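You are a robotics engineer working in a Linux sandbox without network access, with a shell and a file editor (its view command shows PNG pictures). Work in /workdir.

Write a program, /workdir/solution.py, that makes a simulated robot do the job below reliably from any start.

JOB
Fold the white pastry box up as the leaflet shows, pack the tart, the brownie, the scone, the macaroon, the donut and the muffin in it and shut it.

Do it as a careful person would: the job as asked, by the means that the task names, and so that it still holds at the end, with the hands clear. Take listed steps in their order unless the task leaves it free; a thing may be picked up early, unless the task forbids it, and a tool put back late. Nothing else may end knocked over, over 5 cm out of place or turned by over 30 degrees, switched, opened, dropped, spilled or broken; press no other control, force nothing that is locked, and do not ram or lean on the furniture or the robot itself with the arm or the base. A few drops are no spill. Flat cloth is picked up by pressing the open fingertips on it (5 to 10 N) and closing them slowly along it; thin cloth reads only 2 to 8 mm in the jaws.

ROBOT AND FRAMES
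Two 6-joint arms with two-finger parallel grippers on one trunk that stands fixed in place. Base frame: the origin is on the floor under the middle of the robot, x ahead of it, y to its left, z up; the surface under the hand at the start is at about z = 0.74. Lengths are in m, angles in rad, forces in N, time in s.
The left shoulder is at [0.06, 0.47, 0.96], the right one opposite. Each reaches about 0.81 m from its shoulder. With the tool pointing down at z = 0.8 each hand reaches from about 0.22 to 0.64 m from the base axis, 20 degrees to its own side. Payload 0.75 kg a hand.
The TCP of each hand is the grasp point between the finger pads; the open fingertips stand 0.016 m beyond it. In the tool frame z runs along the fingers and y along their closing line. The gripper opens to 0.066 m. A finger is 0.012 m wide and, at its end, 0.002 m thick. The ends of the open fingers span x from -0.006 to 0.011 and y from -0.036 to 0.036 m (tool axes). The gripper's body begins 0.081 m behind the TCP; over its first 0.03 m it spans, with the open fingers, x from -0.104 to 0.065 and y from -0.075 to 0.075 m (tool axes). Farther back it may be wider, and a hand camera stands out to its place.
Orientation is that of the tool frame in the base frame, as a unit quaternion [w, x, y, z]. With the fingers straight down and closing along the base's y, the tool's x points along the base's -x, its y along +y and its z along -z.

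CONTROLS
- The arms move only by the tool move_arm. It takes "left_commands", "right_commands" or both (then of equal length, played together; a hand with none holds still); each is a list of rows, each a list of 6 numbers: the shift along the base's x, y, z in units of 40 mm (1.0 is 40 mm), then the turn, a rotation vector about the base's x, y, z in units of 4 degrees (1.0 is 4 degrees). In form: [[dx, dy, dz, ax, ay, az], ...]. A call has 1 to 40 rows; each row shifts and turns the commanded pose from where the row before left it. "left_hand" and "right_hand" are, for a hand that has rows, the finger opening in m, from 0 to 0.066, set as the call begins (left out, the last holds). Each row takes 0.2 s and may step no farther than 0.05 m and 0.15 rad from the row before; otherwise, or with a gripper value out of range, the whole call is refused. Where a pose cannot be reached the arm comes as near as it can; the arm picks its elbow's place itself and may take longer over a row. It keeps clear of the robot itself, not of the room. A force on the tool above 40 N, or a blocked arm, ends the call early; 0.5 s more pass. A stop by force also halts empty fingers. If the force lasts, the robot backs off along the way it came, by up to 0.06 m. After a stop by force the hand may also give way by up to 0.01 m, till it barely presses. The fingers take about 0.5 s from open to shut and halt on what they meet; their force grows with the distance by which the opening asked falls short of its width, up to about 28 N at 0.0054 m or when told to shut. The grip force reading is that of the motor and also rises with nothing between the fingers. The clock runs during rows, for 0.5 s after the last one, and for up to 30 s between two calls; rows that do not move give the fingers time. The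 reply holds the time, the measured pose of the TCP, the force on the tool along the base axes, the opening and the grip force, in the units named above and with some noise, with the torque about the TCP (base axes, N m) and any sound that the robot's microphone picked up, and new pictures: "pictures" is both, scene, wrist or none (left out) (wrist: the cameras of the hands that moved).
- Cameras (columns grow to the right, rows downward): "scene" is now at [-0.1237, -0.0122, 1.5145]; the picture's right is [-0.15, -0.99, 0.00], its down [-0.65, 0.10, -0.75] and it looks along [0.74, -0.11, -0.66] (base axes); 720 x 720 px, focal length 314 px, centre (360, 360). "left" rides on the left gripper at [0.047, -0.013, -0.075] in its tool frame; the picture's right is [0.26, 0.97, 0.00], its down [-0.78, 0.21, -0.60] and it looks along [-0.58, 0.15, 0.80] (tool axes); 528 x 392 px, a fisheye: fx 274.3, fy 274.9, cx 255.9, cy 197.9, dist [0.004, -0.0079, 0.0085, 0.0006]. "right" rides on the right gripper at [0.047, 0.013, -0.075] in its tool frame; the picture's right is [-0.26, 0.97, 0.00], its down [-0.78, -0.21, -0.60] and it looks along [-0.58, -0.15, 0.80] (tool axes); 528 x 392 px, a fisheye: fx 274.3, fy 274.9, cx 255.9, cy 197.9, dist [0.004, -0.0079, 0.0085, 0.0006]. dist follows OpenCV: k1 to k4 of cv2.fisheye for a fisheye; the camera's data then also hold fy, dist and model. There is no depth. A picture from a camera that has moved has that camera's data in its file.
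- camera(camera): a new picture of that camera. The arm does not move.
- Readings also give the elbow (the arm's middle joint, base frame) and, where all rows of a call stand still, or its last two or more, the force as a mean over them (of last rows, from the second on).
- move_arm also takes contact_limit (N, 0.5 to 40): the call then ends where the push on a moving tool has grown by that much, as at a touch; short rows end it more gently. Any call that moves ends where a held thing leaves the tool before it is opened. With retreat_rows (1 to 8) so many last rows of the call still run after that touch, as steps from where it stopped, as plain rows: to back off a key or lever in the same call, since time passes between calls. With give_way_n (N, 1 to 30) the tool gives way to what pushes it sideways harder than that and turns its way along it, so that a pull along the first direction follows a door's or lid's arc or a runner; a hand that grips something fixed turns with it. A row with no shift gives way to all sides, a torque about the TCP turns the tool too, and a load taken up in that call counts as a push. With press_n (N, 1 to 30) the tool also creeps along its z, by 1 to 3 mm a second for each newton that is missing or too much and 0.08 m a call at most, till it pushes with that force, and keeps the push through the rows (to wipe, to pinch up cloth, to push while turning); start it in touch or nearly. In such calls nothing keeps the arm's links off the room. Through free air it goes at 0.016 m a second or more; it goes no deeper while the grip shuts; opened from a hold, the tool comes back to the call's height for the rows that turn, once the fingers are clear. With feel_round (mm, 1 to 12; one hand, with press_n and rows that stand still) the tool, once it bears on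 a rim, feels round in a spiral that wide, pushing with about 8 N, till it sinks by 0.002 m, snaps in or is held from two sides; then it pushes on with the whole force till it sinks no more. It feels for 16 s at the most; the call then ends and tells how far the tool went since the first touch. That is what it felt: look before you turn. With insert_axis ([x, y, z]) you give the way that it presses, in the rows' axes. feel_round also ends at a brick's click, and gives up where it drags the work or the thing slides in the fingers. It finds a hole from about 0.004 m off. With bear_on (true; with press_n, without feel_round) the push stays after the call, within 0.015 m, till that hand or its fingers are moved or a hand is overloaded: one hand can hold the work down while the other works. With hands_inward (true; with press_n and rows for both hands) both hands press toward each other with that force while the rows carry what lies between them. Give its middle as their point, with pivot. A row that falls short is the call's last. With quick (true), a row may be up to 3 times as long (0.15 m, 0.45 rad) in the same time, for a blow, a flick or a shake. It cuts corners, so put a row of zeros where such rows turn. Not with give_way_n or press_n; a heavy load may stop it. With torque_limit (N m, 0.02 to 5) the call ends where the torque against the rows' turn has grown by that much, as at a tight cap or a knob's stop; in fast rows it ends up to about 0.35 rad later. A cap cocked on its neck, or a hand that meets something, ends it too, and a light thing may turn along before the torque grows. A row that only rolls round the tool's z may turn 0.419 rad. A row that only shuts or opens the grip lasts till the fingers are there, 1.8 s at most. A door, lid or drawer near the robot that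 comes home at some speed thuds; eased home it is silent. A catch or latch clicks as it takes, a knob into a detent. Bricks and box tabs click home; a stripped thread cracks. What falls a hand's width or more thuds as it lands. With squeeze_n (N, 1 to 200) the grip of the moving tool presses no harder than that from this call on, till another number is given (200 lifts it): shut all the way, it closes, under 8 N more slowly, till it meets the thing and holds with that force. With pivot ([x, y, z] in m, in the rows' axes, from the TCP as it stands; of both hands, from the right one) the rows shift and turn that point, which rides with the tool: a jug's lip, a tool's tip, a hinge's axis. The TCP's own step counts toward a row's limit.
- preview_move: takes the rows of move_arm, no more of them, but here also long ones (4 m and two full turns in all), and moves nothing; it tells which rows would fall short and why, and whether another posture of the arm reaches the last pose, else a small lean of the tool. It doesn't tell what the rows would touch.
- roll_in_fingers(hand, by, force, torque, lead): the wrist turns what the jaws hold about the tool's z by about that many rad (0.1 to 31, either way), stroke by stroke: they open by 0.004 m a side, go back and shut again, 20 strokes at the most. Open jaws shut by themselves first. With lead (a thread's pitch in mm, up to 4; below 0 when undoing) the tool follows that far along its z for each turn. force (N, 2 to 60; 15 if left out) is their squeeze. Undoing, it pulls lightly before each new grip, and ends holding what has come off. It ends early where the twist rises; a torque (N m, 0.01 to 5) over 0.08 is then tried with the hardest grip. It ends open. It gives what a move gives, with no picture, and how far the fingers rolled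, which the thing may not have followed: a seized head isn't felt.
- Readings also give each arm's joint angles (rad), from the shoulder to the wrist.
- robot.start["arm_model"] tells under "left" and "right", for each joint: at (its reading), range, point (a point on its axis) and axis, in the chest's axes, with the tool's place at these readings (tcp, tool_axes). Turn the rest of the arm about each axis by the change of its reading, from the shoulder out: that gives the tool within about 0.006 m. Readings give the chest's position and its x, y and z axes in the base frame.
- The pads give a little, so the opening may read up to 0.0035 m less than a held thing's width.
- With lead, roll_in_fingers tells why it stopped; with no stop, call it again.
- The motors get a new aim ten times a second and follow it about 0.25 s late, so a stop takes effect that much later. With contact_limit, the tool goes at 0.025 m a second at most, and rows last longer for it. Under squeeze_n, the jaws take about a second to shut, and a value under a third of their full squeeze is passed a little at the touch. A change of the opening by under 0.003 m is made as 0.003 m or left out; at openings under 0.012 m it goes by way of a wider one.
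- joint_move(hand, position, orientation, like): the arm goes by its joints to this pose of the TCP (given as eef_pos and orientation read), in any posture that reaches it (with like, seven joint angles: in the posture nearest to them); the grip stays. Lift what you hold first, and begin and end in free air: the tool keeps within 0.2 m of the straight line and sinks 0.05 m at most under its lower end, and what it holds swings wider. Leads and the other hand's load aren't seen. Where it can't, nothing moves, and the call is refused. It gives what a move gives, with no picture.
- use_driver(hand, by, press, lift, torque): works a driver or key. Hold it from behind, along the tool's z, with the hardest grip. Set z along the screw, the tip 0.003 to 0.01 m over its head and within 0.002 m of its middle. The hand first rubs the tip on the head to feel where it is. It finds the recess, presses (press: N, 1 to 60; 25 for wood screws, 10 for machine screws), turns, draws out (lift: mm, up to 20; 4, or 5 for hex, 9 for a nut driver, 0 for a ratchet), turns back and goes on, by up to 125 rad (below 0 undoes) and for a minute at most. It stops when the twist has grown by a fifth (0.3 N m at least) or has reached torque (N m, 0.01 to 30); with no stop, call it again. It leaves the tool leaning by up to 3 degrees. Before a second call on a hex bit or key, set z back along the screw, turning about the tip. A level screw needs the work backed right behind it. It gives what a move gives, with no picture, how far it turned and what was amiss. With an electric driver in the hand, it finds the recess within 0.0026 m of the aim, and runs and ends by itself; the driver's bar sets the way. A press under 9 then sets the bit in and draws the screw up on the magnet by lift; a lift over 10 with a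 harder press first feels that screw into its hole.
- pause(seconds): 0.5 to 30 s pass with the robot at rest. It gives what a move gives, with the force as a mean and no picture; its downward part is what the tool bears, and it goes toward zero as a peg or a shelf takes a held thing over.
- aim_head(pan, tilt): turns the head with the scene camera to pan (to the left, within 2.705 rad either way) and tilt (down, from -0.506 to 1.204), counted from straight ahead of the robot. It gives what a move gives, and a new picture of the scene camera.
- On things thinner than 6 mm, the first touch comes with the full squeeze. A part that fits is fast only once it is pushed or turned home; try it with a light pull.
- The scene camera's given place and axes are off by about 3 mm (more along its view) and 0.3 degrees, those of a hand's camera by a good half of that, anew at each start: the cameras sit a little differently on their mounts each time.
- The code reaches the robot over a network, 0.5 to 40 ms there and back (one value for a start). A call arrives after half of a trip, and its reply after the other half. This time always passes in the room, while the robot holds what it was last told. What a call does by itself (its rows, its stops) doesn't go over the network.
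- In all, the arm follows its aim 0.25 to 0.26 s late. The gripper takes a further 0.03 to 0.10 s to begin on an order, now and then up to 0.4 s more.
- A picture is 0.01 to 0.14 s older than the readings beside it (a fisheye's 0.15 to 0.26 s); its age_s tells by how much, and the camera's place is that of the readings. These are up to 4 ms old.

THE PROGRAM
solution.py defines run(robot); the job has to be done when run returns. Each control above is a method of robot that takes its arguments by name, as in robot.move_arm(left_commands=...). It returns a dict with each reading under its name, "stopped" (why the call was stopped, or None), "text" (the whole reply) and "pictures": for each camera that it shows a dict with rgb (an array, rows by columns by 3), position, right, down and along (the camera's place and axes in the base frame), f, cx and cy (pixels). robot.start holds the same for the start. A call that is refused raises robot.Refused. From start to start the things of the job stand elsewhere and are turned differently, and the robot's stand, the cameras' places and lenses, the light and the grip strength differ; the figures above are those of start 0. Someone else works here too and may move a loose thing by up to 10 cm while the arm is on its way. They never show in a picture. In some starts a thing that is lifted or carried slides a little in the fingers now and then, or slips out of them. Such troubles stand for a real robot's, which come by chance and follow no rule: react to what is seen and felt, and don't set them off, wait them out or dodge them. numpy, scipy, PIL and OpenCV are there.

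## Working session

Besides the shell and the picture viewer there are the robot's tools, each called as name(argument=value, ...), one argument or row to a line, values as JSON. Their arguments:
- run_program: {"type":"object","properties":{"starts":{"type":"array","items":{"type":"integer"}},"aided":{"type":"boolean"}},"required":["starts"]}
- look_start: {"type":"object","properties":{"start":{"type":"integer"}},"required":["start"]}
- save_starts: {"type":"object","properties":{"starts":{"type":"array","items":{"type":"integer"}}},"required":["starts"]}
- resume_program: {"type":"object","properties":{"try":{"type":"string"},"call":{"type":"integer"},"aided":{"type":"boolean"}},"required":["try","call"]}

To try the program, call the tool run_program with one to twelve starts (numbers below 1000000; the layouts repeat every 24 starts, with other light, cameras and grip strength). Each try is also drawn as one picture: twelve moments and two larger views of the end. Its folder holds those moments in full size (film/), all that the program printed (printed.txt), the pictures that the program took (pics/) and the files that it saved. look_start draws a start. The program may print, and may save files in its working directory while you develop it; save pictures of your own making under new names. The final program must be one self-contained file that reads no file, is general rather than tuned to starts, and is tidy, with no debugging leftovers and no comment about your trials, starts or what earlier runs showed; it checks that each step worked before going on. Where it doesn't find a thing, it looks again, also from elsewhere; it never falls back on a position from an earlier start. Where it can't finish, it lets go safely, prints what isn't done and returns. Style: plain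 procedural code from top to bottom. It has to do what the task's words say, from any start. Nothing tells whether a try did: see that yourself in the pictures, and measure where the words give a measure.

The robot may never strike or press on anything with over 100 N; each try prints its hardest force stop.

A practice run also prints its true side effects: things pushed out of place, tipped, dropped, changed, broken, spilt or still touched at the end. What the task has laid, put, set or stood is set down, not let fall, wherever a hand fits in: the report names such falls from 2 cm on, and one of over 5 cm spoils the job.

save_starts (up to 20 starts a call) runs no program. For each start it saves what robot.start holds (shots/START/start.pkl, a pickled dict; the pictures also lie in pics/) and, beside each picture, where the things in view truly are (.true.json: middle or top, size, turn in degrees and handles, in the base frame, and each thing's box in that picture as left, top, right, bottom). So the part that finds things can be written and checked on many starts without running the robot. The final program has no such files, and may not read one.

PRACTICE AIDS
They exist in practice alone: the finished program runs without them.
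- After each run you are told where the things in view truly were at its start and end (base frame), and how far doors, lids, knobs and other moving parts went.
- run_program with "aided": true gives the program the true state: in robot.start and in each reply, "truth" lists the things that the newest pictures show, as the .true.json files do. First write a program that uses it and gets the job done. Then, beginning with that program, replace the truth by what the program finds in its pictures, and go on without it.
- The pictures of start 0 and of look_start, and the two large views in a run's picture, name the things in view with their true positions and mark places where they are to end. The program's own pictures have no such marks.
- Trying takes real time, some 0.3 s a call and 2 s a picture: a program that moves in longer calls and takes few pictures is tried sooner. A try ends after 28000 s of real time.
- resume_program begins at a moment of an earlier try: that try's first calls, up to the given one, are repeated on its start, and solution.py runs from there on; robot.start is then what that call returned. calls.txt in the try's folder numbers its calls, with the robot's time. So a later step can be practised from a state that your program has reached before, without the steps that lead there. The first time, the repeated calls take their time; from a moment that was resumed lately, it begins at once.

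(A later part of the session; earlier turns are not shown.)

```bash
cd /workdir; ls; ls dev; wc -l dev/p*.py dev/x*.py dev/dbg.py dev/state.py; cat mke.sh; cat dev/p1_core.py
```

```text
an_cal.py
an_f.py
an_id.py
an_k.py
an_k2.py
an_k3.py
blank_mosaic.npy
cam.py
dev
dev_old
fing.py
fit0.py
g1.py
l2.sh
last.sh
ld.py
mk.sh
mke.sh
montage.py
pics
runs
shots
solution.py
st.sh
start0
sv.sh
t_past.py
t_room.py
t_vis.py
t_wp.py
top.py
true_pose.pkl
truthfit.py
wv.sh
base.py
dbg.py
e1.py
e10.py
e11.py
e12.py
e13.py
e14.py
e15.py
e16.py
e17.py
e18.py
e19.py
e2.py
e20.py
e21.py
e22.py
e23.py
e24.py
e25.py
e26.py
e27.py
e28.py
e3.py
e4.py
e5.py
e6.py
e7.py
e8.py
e9.py
kin.py
p1_core.py
p2_model.py
p3_room.py
p4_move.py
p5_plan.py
p6_hold.py
state.py
x4_plan.py
x5_hold.py
x6_fold.py
x7_lid.py
   193 dev/p1_core.py
   374 dev/p2_model.py
   148 dev/p3_room.py
   227 dev/p4_move.py
   221 dev/p5_plan.py
   241 dev/p6_hold.py
   136 dev/x4_plan.py
   136 dev/x5_hold.py
   344 dev/x6_fold.py
   207 dev/x7_lid.py
   138 dev/dbg.py
     1 dev/state.py
  2366 total
#!/bin/bash
./mk.sh $(cd dev; ls p[0-9]_*.py) dbg.py state.py "$@"
"""Fold the white pastry box, pack the six pastries and shut the lid."""
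from itertools import product

import cv2
import numpy as np
from scipy.ndimage import map_coordinates
from scipy.optimize import least_squares
from scipy.spatial.transform import Rotation

HANDS = ('left', 'right')
TABLE = 0.74
CARD = 0.0015
UP = np.array([0.0, 0.0, 1.0])

state = {}


class Mishap(Exception):
    """A step went wrong and may be tried again."""


class GiveUp(Exception):
    """A step cannot be finished; the text says which."""


# ---------------------------------------------------------------- geometry

def turn(axis, degrees):
    return cv2.Rodrigues(unit(axis) * np.radians(degrees))[0]


def about_z(a):
    c, s = np.cos(a), np.sin(a)
    return np.array([[c, -s, 0.0], [s, c, 0.0], [0.0, 0.0, 1.0]])


def about_y(a):
    c, s = np.cos(a), np.sin(a)
    return np.array([[c, 0.0, s], [0.0, 1.0, 0.0], [-s, 0.0, c]])


def rotvec(matrix):
    return Rotation.from_matrix(matrix).as_rotvec()


def from_rotvec(vector):
    return Rotation.from_rotvec(vector).as_matrix()


def unit(v):
    v = np.asarray(v, float)
    return v / np.maximum(np.linalg.norm(v, axis=-1, keepdims=True), 1e-12)


def other(hand):
    return HANDS[1 - HANDS.index(hand)]


def wrap(angle):
    return (angle + np.pi) % (2 * np.pi) - np.pi


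# ---------------------------------------------------------------- arm kinematics

SHOULDER = {'left': np.array([0.06, 0.47, 0.96]), 'right': np.array([0.06, -0.47, 0.96])}
JOINT_SIGN = {'left': np.array([-1, 1, 1, -1, 1, -1]), 'right': np.ones(6)}
UPPER_ARM, ELBOW_BEND, FOREARM, WRIST_TO_TCP = 0.30594, 0.1974, 0.3, 0.1998
JOINT_LOW = np.array([-3.0, -1.78, 0.2, -3.0, -1.8, -3.0])
JOINT_HIGH = np.array([3.0, 1.17, 3.05, 3.0, 2.15, 3.0])


def chain(hand, q):
    """Tool position and axes, and a point on and the direction of each joint's axis."""
    waist = about_z(q[0])
    shoulder = SHOULDER[hand]
    elbow = shoulder + UPPER_ARM * (waist @ about_y(q[1] + ELBOW_BEND))[:, 2]
    forearm = waist @ about_y(q[1] + q[2])
    wrist = elbow + FOREARM * forearm[:, 2]
    rolled = forearm @ about_z(q[3])
    tool = rolled @ about_y(q[4]) @ about_z(q[5])
    points = np.array([shoulder, shoulder, elbow, wrist, wrist, wrist])
    axes = np.array([waist[:, 2], waist[:, 1], waist[:, 1], forearm[:, 2], rolled[:, 1], tool[:, 2]])
    return wrist + WRIST_TO_TCP * tool[:, 2], tool, points, axes


def forward(hand, q):
    return chain(hand, q)[:2]


def jacobian(hand, q):
    tcp, _, points, axes = chain(hand, q)
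    return np.vstack([np.cross(axes, tcp - points).T, axes.T])


def inverse(hand, tcp, tool, near=None):
    """Joint angles for a pose; the wrist is bent the way that lies nearest to `near`."""
    w = tcp - WRIST_TO_TCP * tool[:, 2] - SHOULDER[hand]
    d = min(np.linalg.norm(w), UPPER_ARM + FOREARM - 1e-5)
    lean = np.arctan2(np.hypot(w[0], w[1]), w[2])
    a = np.arccos((UPPER_ARM ** 2 + d * d - FOREARM ** 2) / (2 * UPPER_ARM * d))
    b = np.arccos((FOREARM ** 2 + d * d - UPPER_ARM ** 2) / (2 * FOREARM * d))
    waist, shoulder = np.arctan2(w[1], w[0]), lean - a - ELBOW_BEND
    m = (about_z(waist) @ about_y(lean + b)).T @ tool
    q = np.array([waist, shoulder, lean + b - shoulder, np.arctan2(m[1, 2], m[0, 2]),
                  np.arccos(np.clip(m[2, 2], -1, 1)), np.arctan2(m[2, 1], -m[2, 0])])
    if near is None:
        return q
    options = [near + wrap(x - near) for x in (q, q + [0, 0, 0, np.pi, -2 * q[4], np.pi])]
    return min(options, key=lambda x: np.abs(x - near).sum())


def gravity_torque(hand, q):
    _, tool, points, axes = chain(hand, q)
    shoulder, elbow, wrist = points[0], points[2], points[3]
    weights = ((7.8, 0.4 * shoulder + 0.6 * elbow, 2), (2.9, 0.6 * elbow + 0.4 * wrist, 3),
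               (4.9, 0.15 * elbow + 0.85 * wrist, 4), (7.8, wrist + 0.1 * tool[:, 2], 6))
    torque = np.zeros(6)
    for weight, centre, joints in weights:
        arm = centre - points[:joints]
        torque[:joints] += weight * (arm[:, 0] * axes[:joints, 1] - arm[:, 1] * axes[:joints, 0])
    return torque


def read_joints(reply, hand):
    w, x, y, z = reply[hand + '_orientation']
    near = np.array(reply[hand + '_joint angles'])[[0, 1, 3, 4, 5, 6]] * JOINT_SIGN[hand]
    return inverse(hand, np.array(reply[hand + '_eef_pos']), Rotation.from_quat([x, y, z, w]).as_matrix(), near)


# ---------------------------------------------------------------- cameras

def make_view(reply, camera):
    picture = reply['pictures'][camera]
    view = {'camera': camera, 'rgb': picture['rgb'].astype(np.float32),
            'focal': np.array([picture['f'], picture.get('fy', picture['f'])]),
            'centre': np.array([picture['cx'], picture['cy']]),
            'dist': picture.get('dist'),
            'pos': np.array(picture['position']),
            'axes': np.array([picture['right'], picture['down'], picture['along']]),
            'joints': {hand: read_joints(reply, hand) for hand in HANDS},
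            'opening': {hand: reply[hand + '_grip_width'] for hand in HANDS}}
    view['given'] = (view['pos'], view['axes'])
    return view


def to_pixels(view, points):
    c = (np.asarray(points) - view['pos']) @ view['axes'].T
    if view['dist'] is None:
        return view['centre'] + view['focal'] * c[..., :2] / np.maximum(c[..., 2:], 1e-3)
    r = np.maximum(np.hypot(c[..., 0], c[..., 1]), 1e-9)
    t = np.minimum(np.arctan2(r, c[..., 2]), 1.6)
    k = view['dist']
    bent = t * (1 + t ** 2 * (k[0] + t ** 2 * (k[1] + t ** 2 * (k[2] + t ** 2 * k[3]))))
    return view['centre'] + view['focal'] * c[..., :2] * (bent / r)[..., None]


def to_rays(view, pixels):
    n = (np.asarray(pixels, float) - view['centre']) / view['focal']
    if view['dist'] is None:
        return unit(np.concatenate([n, np.ones_like(n[..., :1])], -1)) @ view['axes']
    bent = np.maximum(np.linalg.norm(n, axis=-1, keepdims=True), 1e-9)
    k, t = view['dist'], bent
    for _ in range(6):
        t = bent / (1 + t ** 2 * (k[0] + t ** 2 * (k[1] + t ** 2 * (k[2] + t ** 2 * k[3]))))
    return np.concatenate([n / bent * np.sin(t), np.cos(t)], -1) @ view['axes']


def on_level(view, pixels, z):
    rays = to_rays(view, pixels)
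    return view['pos'] + rays * (z - view['pos'][2]) / np.minimum(rays[..., 2:], -1e-3)


def sample(image, pixels, order=1):
    return map_coordinates(image, [pixels[..., 1], pixels[..., 0]], order=order)


def picture_normals(view, points, along, outward):
    """Pixels of edge points, and unit normals of the edges in the picture that point outward."""
    pixels = to_pixels(view, points)
    normals = unit(to_pixels(view, points + 0.0005 * along) - pixels)[:, ::-1] * [1, -1]
    side = ((to_pixels(view, points + 0.0005 * outward) - pixels) * normals).sum(1)
    return pixels, normals * np.where(side < 0, -1, 1)[:, None]


def peak(scores, offsets):
    """Place and height of the highest score of each row, and whether it lies inside the row."""
    best = scores.argmax(1)
    k = np.clip(best, 1, scores.shape[1] - 2)
    rows = np.arange(len(k))
    before, here, after = scores[rows, k - 1], scores[rows, k], scores[rows, k + 1]
    bend = np.minimum(before - 2 * here + after, -1e-6)
    return offsets[k] + np.clip(0.5 * (before - after) / bend, -1, 1) * (offsets[1] - offsets[0]), here, best == k
```

```bash
cd /workdir; cat dev/p2_model.py
```

```text
# ---------------------------------------------------------------- the box
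# Box frame: origin in the middle of the floor, +y toward the lid, z up from the table.
# A panel: parent, a point on its crease, the way it reaches from there, its outline when flat.
# The floor's own angle is the pitch of the box about its front edge.

SIDE_X, EAR_Y, END_Y, WALL = 0.101, 0.102, 0.1045, 0.052
LID_X, LID_START, LID_END = 0.0975, 0.1565, 0.3585


def rectangle(half_width, y0, y1):
    return [(-half_width, y0), (half_width, y0), (half_width, y1), (-half_width, y1)]


def build_panels():
    panels = {
        'floor': ('table', (0, -END_Y), (0, 1), rectangle(SIDE_X, -END_Y, END_Y)),
        'front': ('floor', (0, -END_Y), (0, -1), rectangle(0.1015, -END_Y, -0.1565)),
        'top': ('front', (0, -0.1565), (0, -1), rectangle(0.0995, -0.1565, -0.1612)),
        'inner': ('top', (0, -0.1612), (0, -1), rectangle(0.099, -0.1612, -0.2105)),
        'back': ('floor', (0, END_Y), (0, 1), rectangle(0.1015, END_Y, LID_START)),
        'lid': ('back', (0, LID_START), (0, 1), rectangle(LID_X, LID_START, LID_END)),
        'flap': ('lid', (0, LID_END), (0, 1), [(-0.095, LID_END), (0.095, LID_END), (0.081, 0.4025), (-0.081, 0.4025)]),
    }
    for s, tag in ((-1, '-'), (1, '+')):
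        shapes = {
            'side': ('floor', (SIDE_X, 0), (1, 0), [(SIDE_X, -EAR_Y), (0.153, -EAR_Y), (0.153, EAR_Y), (SIDE_X, EAR_Y)]),
            'front ear': ('side' + tag, (0.127, -EAR_Y), (0, -1),
                          [(0.103, -EAR_Y), (0.153, -EAR_Y), (0.153, -0.14), (0.142, -0.16), (0.103, -0.16)]),
            'back ear': ('side' + tag, (0.127, EAR_Y), (0, 1),
                         [(0.103, EAR_Y), (0.153, EAR_Y), (0.153, 0.138), (0.142, 0.1585), (0.103, 0.1585)]),
            'wing': ('lid', (LID_X, 0.258), (1, 0),
                     [(LID_X, 0.162), (LID_X, 0.353), (0.1405, 0.337), (0.1405, 0.21), (0.125, 0.182), (0.11, 0.167)]),
        }
        for name, (parent, crease, reach, outline) in shapes.items():
            panels[name + tag] = (parent, (s * crease[0], crease[1]), (s * reach[0], reach[1]),
                                  [(s * x, y) for x, y in outline])
    return panels


PANELS = build_panels()
HINGES = [name for name in PANELS if name != 'floor'] + ['floor']


def inside_outline(outline, points):
    """Whether flat points lie in a convex outline."""
    a = np.array(outline)
    edge = np.roll(a, -1, 0) - a
    rel = points[..., None, :] - a
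    cross = edge[:, 0] * rel[..., 1] - edge[:, 1] * rel[..., 0]
    return (cross >= 0).all(-1) | (cross <= 0).all(-1)


def build_marks(spacing=0.006):
    """Points along the panels' outlines: panel, place, direction, outward normal, and the panel
    that lies beyond the point on the flat blank, if there is one."""
    marks = []
    for name, (parent, crease, reach, outline) in PANELS.items():
        corners = np.array(outline)
        for a, b in zip(corners, np.roll(corners, -1, 0)):
            length = np.linalg.norm(b - a)
            along = (b - a) / length
            normal = np.array([along[1], -along[0]])
            normal *= np.sign(normal @ (a - corners.mean(0)))
            for d in np.arange(0.004, length - 0.003, spacing):
                p = a + along * d
                beyond = [n for n in PANELS if n != name and inside_outline(PANELS[n][3], p + normal * 0.004)]
                marks.append((name, p, along, normal, beyond[0] if beyond else ''))
    return {key: np.array([m[i] for m in marks]) for i, key in enumerate(('panel', 'at', 'along', 'out', 'beyond'))}


MARKS = build_marks()


def panel_frames(box, angles):
    """Rotation and shift of each panel, from the flat blank to the base frame."""
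    frames, table = {}, (about_z(box[2]), np.array([box[0], box[1], TABLE + CARD / 2]))
    for name, (parent, crease, reach, _) in PANELS.items():
        angle = angles[HINGES.index(name)]
        axis, pivot = np.array([reach[1], -reach[0], 0.0]), np.array([crease[0], crease[1], 0.0])
        k = np.array([[0, 0, axis[1]], [0, 0, -axis[0]], [-axis[1], axis[0], 0.0]])
        fold = np.eye(3) + np.sin(angle) * k + (1 - np.cos(angle)) * k @ k
        rotation, shift = frames.get(parent, table)
        frames[name] = (rotation @ fold, shift + rotation @ (pivot - fold @ pivot))
    return frames


def place_marks(frames, chosen, key='at'):
    placed = np.zeros((len(chosen), 3))
    names = MARKS['panel'][chosen]
    for name in set(names):
        rotation, shift = frames[name]
        mine = names == name
        placed[mine] = MARKS[key][chosen[mine]] @ rotation[:, :2].T + (shift if key == 'at' else 0)
    return placed


# ---------------------------------------------------------------- what is known, and how well
# One vector holds the arms' joint offsets and camera tilts, the scene camera's error,
# the box's pose, its crease angles, and the chance error of the picture at hand.

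ARM = {'left': np.arange(0, 14), 'right': np.arange(14, 28)}
SCENE, BOX, CHANCE = np.arange(28, 34), np.arange(34, 37), np.arange(37, 43)
CREASE = {name: 43 + i for i, name in enumerate(HINGES)}
CREASES = np.array(list(CREASE.values()))


def start_estimate():
    spread = np.full(43 + len(HINGES), 0.002)
    for hand in HANDS:
        spread[ARM[hand]] = [0.02, 0.015, 0.015, 0.05, 0.05, 0.05] + [0.004] * 3 + [0.0015] * 3 + [0.001, 0.002]
    spread[SCENE] = [0.004] * 3 + [0.006] * 3
    state['x'], state['cov'] = np.zeros(len(spread)), np.diag(spread ** 2)


def loosen(indices, spread):
    state['cov'][indices, indices] += np.square(spread)


def reset(indices, value, spread):
    state['x'][indices] = value
    state['cov'][indices, :] = 0
    state['cov'][:, indices] = 0
    state['cov'][indices, indices] = np.square(spread)


def joint_error(hand, q, x):
    error = x[ARM[hand]][:6].copy()
    error[1:3] += x[ARM[hand]][12:14] * (gravity_torque(hand, q)[1:3] - [6.0, 3.5])
    return error


def true_pose(hand, q, x=None):
    x = state['x'] if x is None else x
    tcp, tool = forward(hand, q + joint_error(hand, q, x))
    return tcp + x[ARM[hand]][9:12], tool


def joints_for(hand, tcp, tool, near):
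    x = state['x']
    q = inverse(hand, tcp - x[ARM[hand]][9:12], tool, near)
    return q - joint_error(hand, q, x)


def place_camera(view, x):
    """Put the view's camera where the estimate x has it."""
    camera = view['camera']
    if camera == 'scene':
        pos, axes = view['given'][0] + x[SCENE[:3]], view['given'][1] @ from_rotvec(x[SCENE[3:]]).T
    else:
        tcp, tool = true_pose(camera, view['joints'][camera], x)
        mount_pos, mount_axes = state['mount'][camera]
        pos, axes = tcp + tool @ mount_pos, mount_axes @ from_rotvec(x[ARM[camera]][6:9]).T @ tool.T
    view['pos'], view['axes'] = pos + x[CHANCE[:3]], axes @ from_rotvec(x[CHANCE[3:]]).T


def finger_edges(opening):
    """Points on the outline of the two fingertips in the tool frame, with direction and outward side."""
    points, along, outward = [], [], []
    for s in (1, -1):
        near, far = np.array([0.0093, s * (opening / 2 - 0.0002), 0.016]), np.array([-0.0009, s * (opening / 2 - 0.0002), 0.016])
        edges = ((near, far, (0, 0, 1), 0.25, 0.75), (near, near + [0.0046, s * 0.0181, -0.03], (1, s, 0), 0.1, 0.7),
                 (far, far + [-0.0106, s * 0.0028, -0.03], (-1, -s, 0), 0.1, 0.7))
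        for a, b, side, first, last in edges:
            for t in np.linspace(first, last, 9):
                points.append(a + t * (b - a))
                along.append(unit(b - a))
                outward.append(side)
    return np.array(points), np.array(along), np.array(outward, float)


def find_mount(view):
    """The hand camera's pose in the tool frame, from where it sees its own open fingertips."""
    hand = view['camera']
    tcp, tool = forward(hand, view['joints'][hand])
    nominal = tool.T @ (view['given'][0] - tcp)
    local = dict(view, pos=nominal, axes=view['given'][1] @ tool)
    grey = cv2.GaussianBlur(np.sqrt(view['rgb'].mean(2)), (0, 0), 0.7)
    points, along, outward = finger_edges(view['opening'][hand])
    shift = np.zeros(3)
    for reach in (14, 9, 5, 3, 2):
        local['pos'] = nominal + shift
        pixels, normals = picture_normals(local, points, along, outward)
        offsets = np.arange(-reach, reach + 0.1, 0.5)
        line = pixels[:, None] + offsets[:, None] * normals[:, None]
        offset, height, good = peak(sample(grey, line + normals[:, None]) - sample(grey, line - normals[:, None]), offsets)
        good &= height > 1
        seen = pixels + offset[:, None] * normals

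        def misfit(s):
            local['pos'] = nominal + s
            return np.r_[((to_pixels(local, points) - seen) * normals).sum(1)[good], s / 0.004]

        shift = least_squares(misfit, shift, loss='cauchy', f_scale=max(0.5, reach / 5), x_scale=0.001).x
    return nominal + shift, local['axes']


def prepare(view):
    """Filtered pictures: card against wood, plain brightness, and where no dark thing is near."""
    if 'card' not in view:
        logs = np.log(view['rgb'] + 8)
        blur = 0.6 if view['camera'] == 'scene' else 0.9
        grey = view['rgb'].mean(2)
        view['card'] = cv2.GaussianBlur(view['rgb'][..., 2] - 0.6 * view['rgb'][..., 0], (0, 0), blur)
        view['grey'] = cv2.GaussianBlur(logs.mean(2), (0, 0), blur)
        view['level'] = np.percentile(grey, 90)
        view['card'] *= 200 / view['level']
        light = (cv2.GaussianBlur(grey, (0, 0), 1) > 0.4 * view['level']).astype(np.uint8)
        view['clear'] = cv2.erode(light, np.ones((3, 3) if view['camera'] == 'scene' else (7, 7)),
                                  borderType=cv2.BORDER_CONSTANT, borderValue=0)
    return view


def hidden_by_box(view, frames, points, margin=0.004):
    """Whether a panel lies between the camera and each point."""
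    hidden = np.zeros(len(points), bool)
    back = view['pos'] - points
    length = np.linalg.norm(back, axis=1)
    for name, (rotation, shift) in frames.items():
        start, way = (points - shift) @ rotation, back @ rotation
        t = -start[:, 2] / np.where(np.abs(way[:, 2]) < 1e-9, 1e-9, way[:, 2])
        hidden |= (t * length > margin) & (t < 1) & inside_outline(PANELS[name][3], start[:, :2] + t[:, None] * way[:, :2])
    return hidden


def backed_by_box(view, frames, points, out):
    """Whether the camera sees more card just outside each edge point."""
    rays = unit(points - view['pos'])
    return hidden_by_box(view, frames, points + 0.4 * rays + 0.008 * (out - rays * (out * rays).sum(1, keepdims=True)), 0.0)


def measure_marks(view, x, reach):
    """Look for the box's edges and creases within `reach` pixels of where x puts them."""
    place_camera(view, x)
    frames = panel_frames(x[BOX], x[CREASES])
    everything = np.arange(len(MARKS['panel']))
    points = place_marks(frames, everything)
    along, out = place_marks(frames, everything, 'along'), place_marks(frames, everything, 'out')
    pixels, normals = picture_normals(view, points, along, out)
    rays = unit(points - view['pos'])
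    usable = (rays @ view['axes'][2] > 0.3) & ~hidden_by_box(view, frames, points)
    child = np.array([n != '' and PANELS[n][0] == p for p, n in zip(MARKS['panel'], MARKS['beyond'])])
    bend = np.array([abs(x[CREASE[n]]) if c else 9.0 for c, n in zip(child, MARKS['beyond'])])
    valley = child & (bend < 0.1) & ~np.isin(MARKS['beyond'], ('top', 'inner', 'front'))
    outline = ~backed_by_box(view, frames, points, out)
    offsets = np.arange(-reach, reach + 0.1, 0.5)
    line = pixels[:, None] + offsets[:, None] * normals[:, None]
    n = normals[:, None]
    step = sample(view['card'], line - n) - sample(view['card'], line + n)
    width = np.clip(0.005 * view['focal'][0] / np.linalg.norm(points - view['pos'], axis=1), 2, 8)[:, None, None]
    dip = np.minimum(sample(view['grey'], line - width * n), sample(view['grey'], line + width * n)) - sample(view['grey'], line)
    scores = np.where(outline[:, None], step / 8, dip / 0.012) * sample(view['clear'], line, 0)
    offset, height, good = peak(scores, offsets)
    wanted = usable & (sample(view['clear'], pixels, 0) > 0) & (outline | (valley & (reach <= 5)))
    chosen = np.flatnonzero(wanted & good & (height > 1))
    seen = (pixels + offset[:, None] * normals)[chosen]
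    return chosen, seen, normals[chosen], np.where(outline, 1.0, 2.0)[chosen], wanted


def fit_view(view, reaches=(8, 5, 3, 2), first=None):
    """Refine the estimate with one picture. Returns which marks were wanted and which were met."""
    prepare(view)
    scene = view['camera'] == 'scene'
    reset(CHANCE, 0, [0.0005] * 3 + [0.001] * 3 if scene else [0.0006] * 3 + [0.002] * 3)
    prior, information = state['x'].copy(), np.linalg.inv(state['cov'])
    x = prior.copy() if first is None else first.copy()
    free = [i for i in CREASES if state['cov'][i, i] > 0.01 ** 2]
    active = np.r_[SCENE if scene else ARM[view['camera']], BOX, CHANCE, free].astype(int)
    for reach in reaches:
        chosen, seen, normals, noise, wanted = measure_marks(view, x, reach)

        def misfit(y):
            place_camera(view, y)
            pixels = to_pixels(view, place_marks(panel_frames(y[BOX], y[CREASES]), chosen))
            return ((pixels - seen) * normals).sum(1) / noise

        residual = misfit(x)
        slope = np.zeros((len(chosen), len(x)))
        for i in active:
            y = x.copy()
            y[i] += 1e-5
            slope[:, i] = (misfit(y) - residual) / 1e-5
        change = np.zeros(len(x))
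        for scale in (max(0.7, reach / 2), max(0.7, reach / 3), max(0.6, reach / 5), max(0.5, reach / 6)):
            weight = 1 / (1 + ((residual + slope @ change) / scale) ** 2) / 2.0 ** 2
            total = information + slope.T @ (slope * weight[:, None])
            change = np.linalg.solve(total, information @ (prior - x) - slope.T @ (weight * residual))
        x = x + change
    met = np.zeros(len(wanted), bool)
    met[chosen[np.abs(misfit(x)) < 1.2]] = True
    place_camera(view, x)
    view['fit'] = (x, np.linalg.inv(total))
    view['wanted'], view['met'] = wanted, met
    return met.sum(), met.sum() / max(wanted.sum(), 1)


def accept(view):
    state['x'], state['cov'] = view['fit'][0].copy(), view['fit'][1].copy()
    state['x'][CHANCE] = 0


def edge_field(view, blur):
    """Gradient of the card picture, blurred, with strong edges capped and dark things left out."""
    card = prepare(view)['card']
    gradient = np.stack([cv2.Sobel(card, cv2.CV_32F, 1, 0), cv2.Sobel(card, cv2.CV_32F, 0, 1)], -1) / 8
    size = np.linalg.norm(gradient, axis=-1, keepdims=True)
    gradient *= view['clear'][..., None] * np.clip(size - 2, 0, 6) / np.maximum(size, 1e-6) / 6
    return cv2.GaussianBlur(gradient, (0, 0), blur)


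def rough_aim(view):
    """Turn a hand camera's view until the blank's outline meets the picture's edges."""
    x = state['x'].copy()
    x[CHANCE] = 0
    place_camera(view, x)
    frames = panel_frames(x[BOX], x[CREASES])
    rim = np.flatnonzero(MARKS['beyond'] == '')
    points = place_marks(frames, rim)
    _, normals = picture_normals(view, points, place_marks(frames, rim, 'along'), place_marks(frames, rim, 'out'))
    field = edge_field(view, 3.5)
    steps = np.radians(np.arange(-9, 9.1, 1.2))
    turns = np.stack(np.meshgrid(steps, steps, steps[1::2]), -1).reshape(-1, 3) @ view['axes']
    pixels = to_pixels(view, view['pos'] + np.einsum('kji,nj->kni', from_rotvec(turns), points - view['pos']))
    score = -(sample(field[..., 0], pixels, 0) * normals[:, 0] + sample(field[..., 1], pixels, 0) * normals[:, 1]).sum(1)
    x[CHANCE[3:]] = turns[score.argmax()]
    return x


def search_box(view, span=0.12, swing=30):
    """The estimate with the box moved to where its outline, as it is folded now, meets the picture best."""
    x = state['x'].copy()
    x[CHANCE] = 0
    place_camera(view, x)
    frames, everything = panel_frames(x[BOX], x[CREASES]), np.arange(len(MARKS['panel']))
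    points, along, out = (place_marks(frames, everything, key) for key in ('at', 'along', 'out'))
    rim = np.flatnonzero(~hidden_by_box(view, frames, points) & ~backed_by_box(view, frames, points, out))[::2]
    field, middle = edge_field(view, 1.6), np.r_[x[BOX[:2]], 0]
    steps = np.arange(-span, span + 0.001, 0.006)
    shifts = np.stack(np.meshgrid(steps, steps, [0.0]), -1).reshape(-1, 3)
    best = (-np.inf, None)
    for yaw in np.radians(np.arange(-swing, swing + 0.1, 2.0)):
        spin = about_z(yaw).T
        turned = middle + (points[rim] - middle) @ spin
        normals = picture_normals(view, turned, along[rim] @ spin, out[rim] @ spin)[1]
        pixels = to_pixels(view, turned + shifts[:, None])
        score = -(sample(field[..., 0], pixels, 0) * normals[:, 0] + sample(field[..., 1], pixels, 0) * normals[:, 1]).sum(1)
        best = max(best, (score.max(), np.r_[shifts[score.argmax(), :2], yaw]), key=lambda b: b[0])
    x[BOX] += best[1]
    return x


def find_blank(view):
    """Search the whole table for the flat blank's outline; returns its pose and the match's score."""
    cell, low = 0.005, np.array([-0.35, -0.9])
    grid = np.stack(np.meshgrid(np.arange(300), np.arange(400), indexing='ij'), -1) * cell + low
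    points = np.dstack([grid, np.full(grid.shape[:2], TABLE)])
    pixels = to_pixels(view, points)
    ahead = (points - view['pos']) @ view['axes'][2] > 0.05
    prepare(view)
    field = edge_field({'card': sample(view['card'], pixels), 'clear': sample(view['clear'], pixels, 0) * ahead}, 1.0)
    rim = MARKS['beyond'] == ''
    best = (-np.inf, None)
    for yaw in np.radians(np.arange(-180, 180, 2.0)):
        rotation = about_z(yaw)[:2, :2]
        cells, normals = np.round(MARKS['at'][rim] @ rotation.T / cell).astype(int), MARKS['out'][rim] @ rotation.T
        score = np.zeros((120, 220), np.float32)
        for (i, j), (nx, ny) in zip(cells[::2] + 90, normals[::2].astype(np.float32)):
            window = field[i:i + 120, j:j + 220]
            score -= window[..., 1] * nx + window[..., 0] * ny
        i, j = np.unravel_index(score.argmax(), score.shape)
        if score[i, j] > best[0]:
            best = (score[i, j], np.r_[grid[i + 90, j + 90], yaw])
    return best[1], best[0]
```

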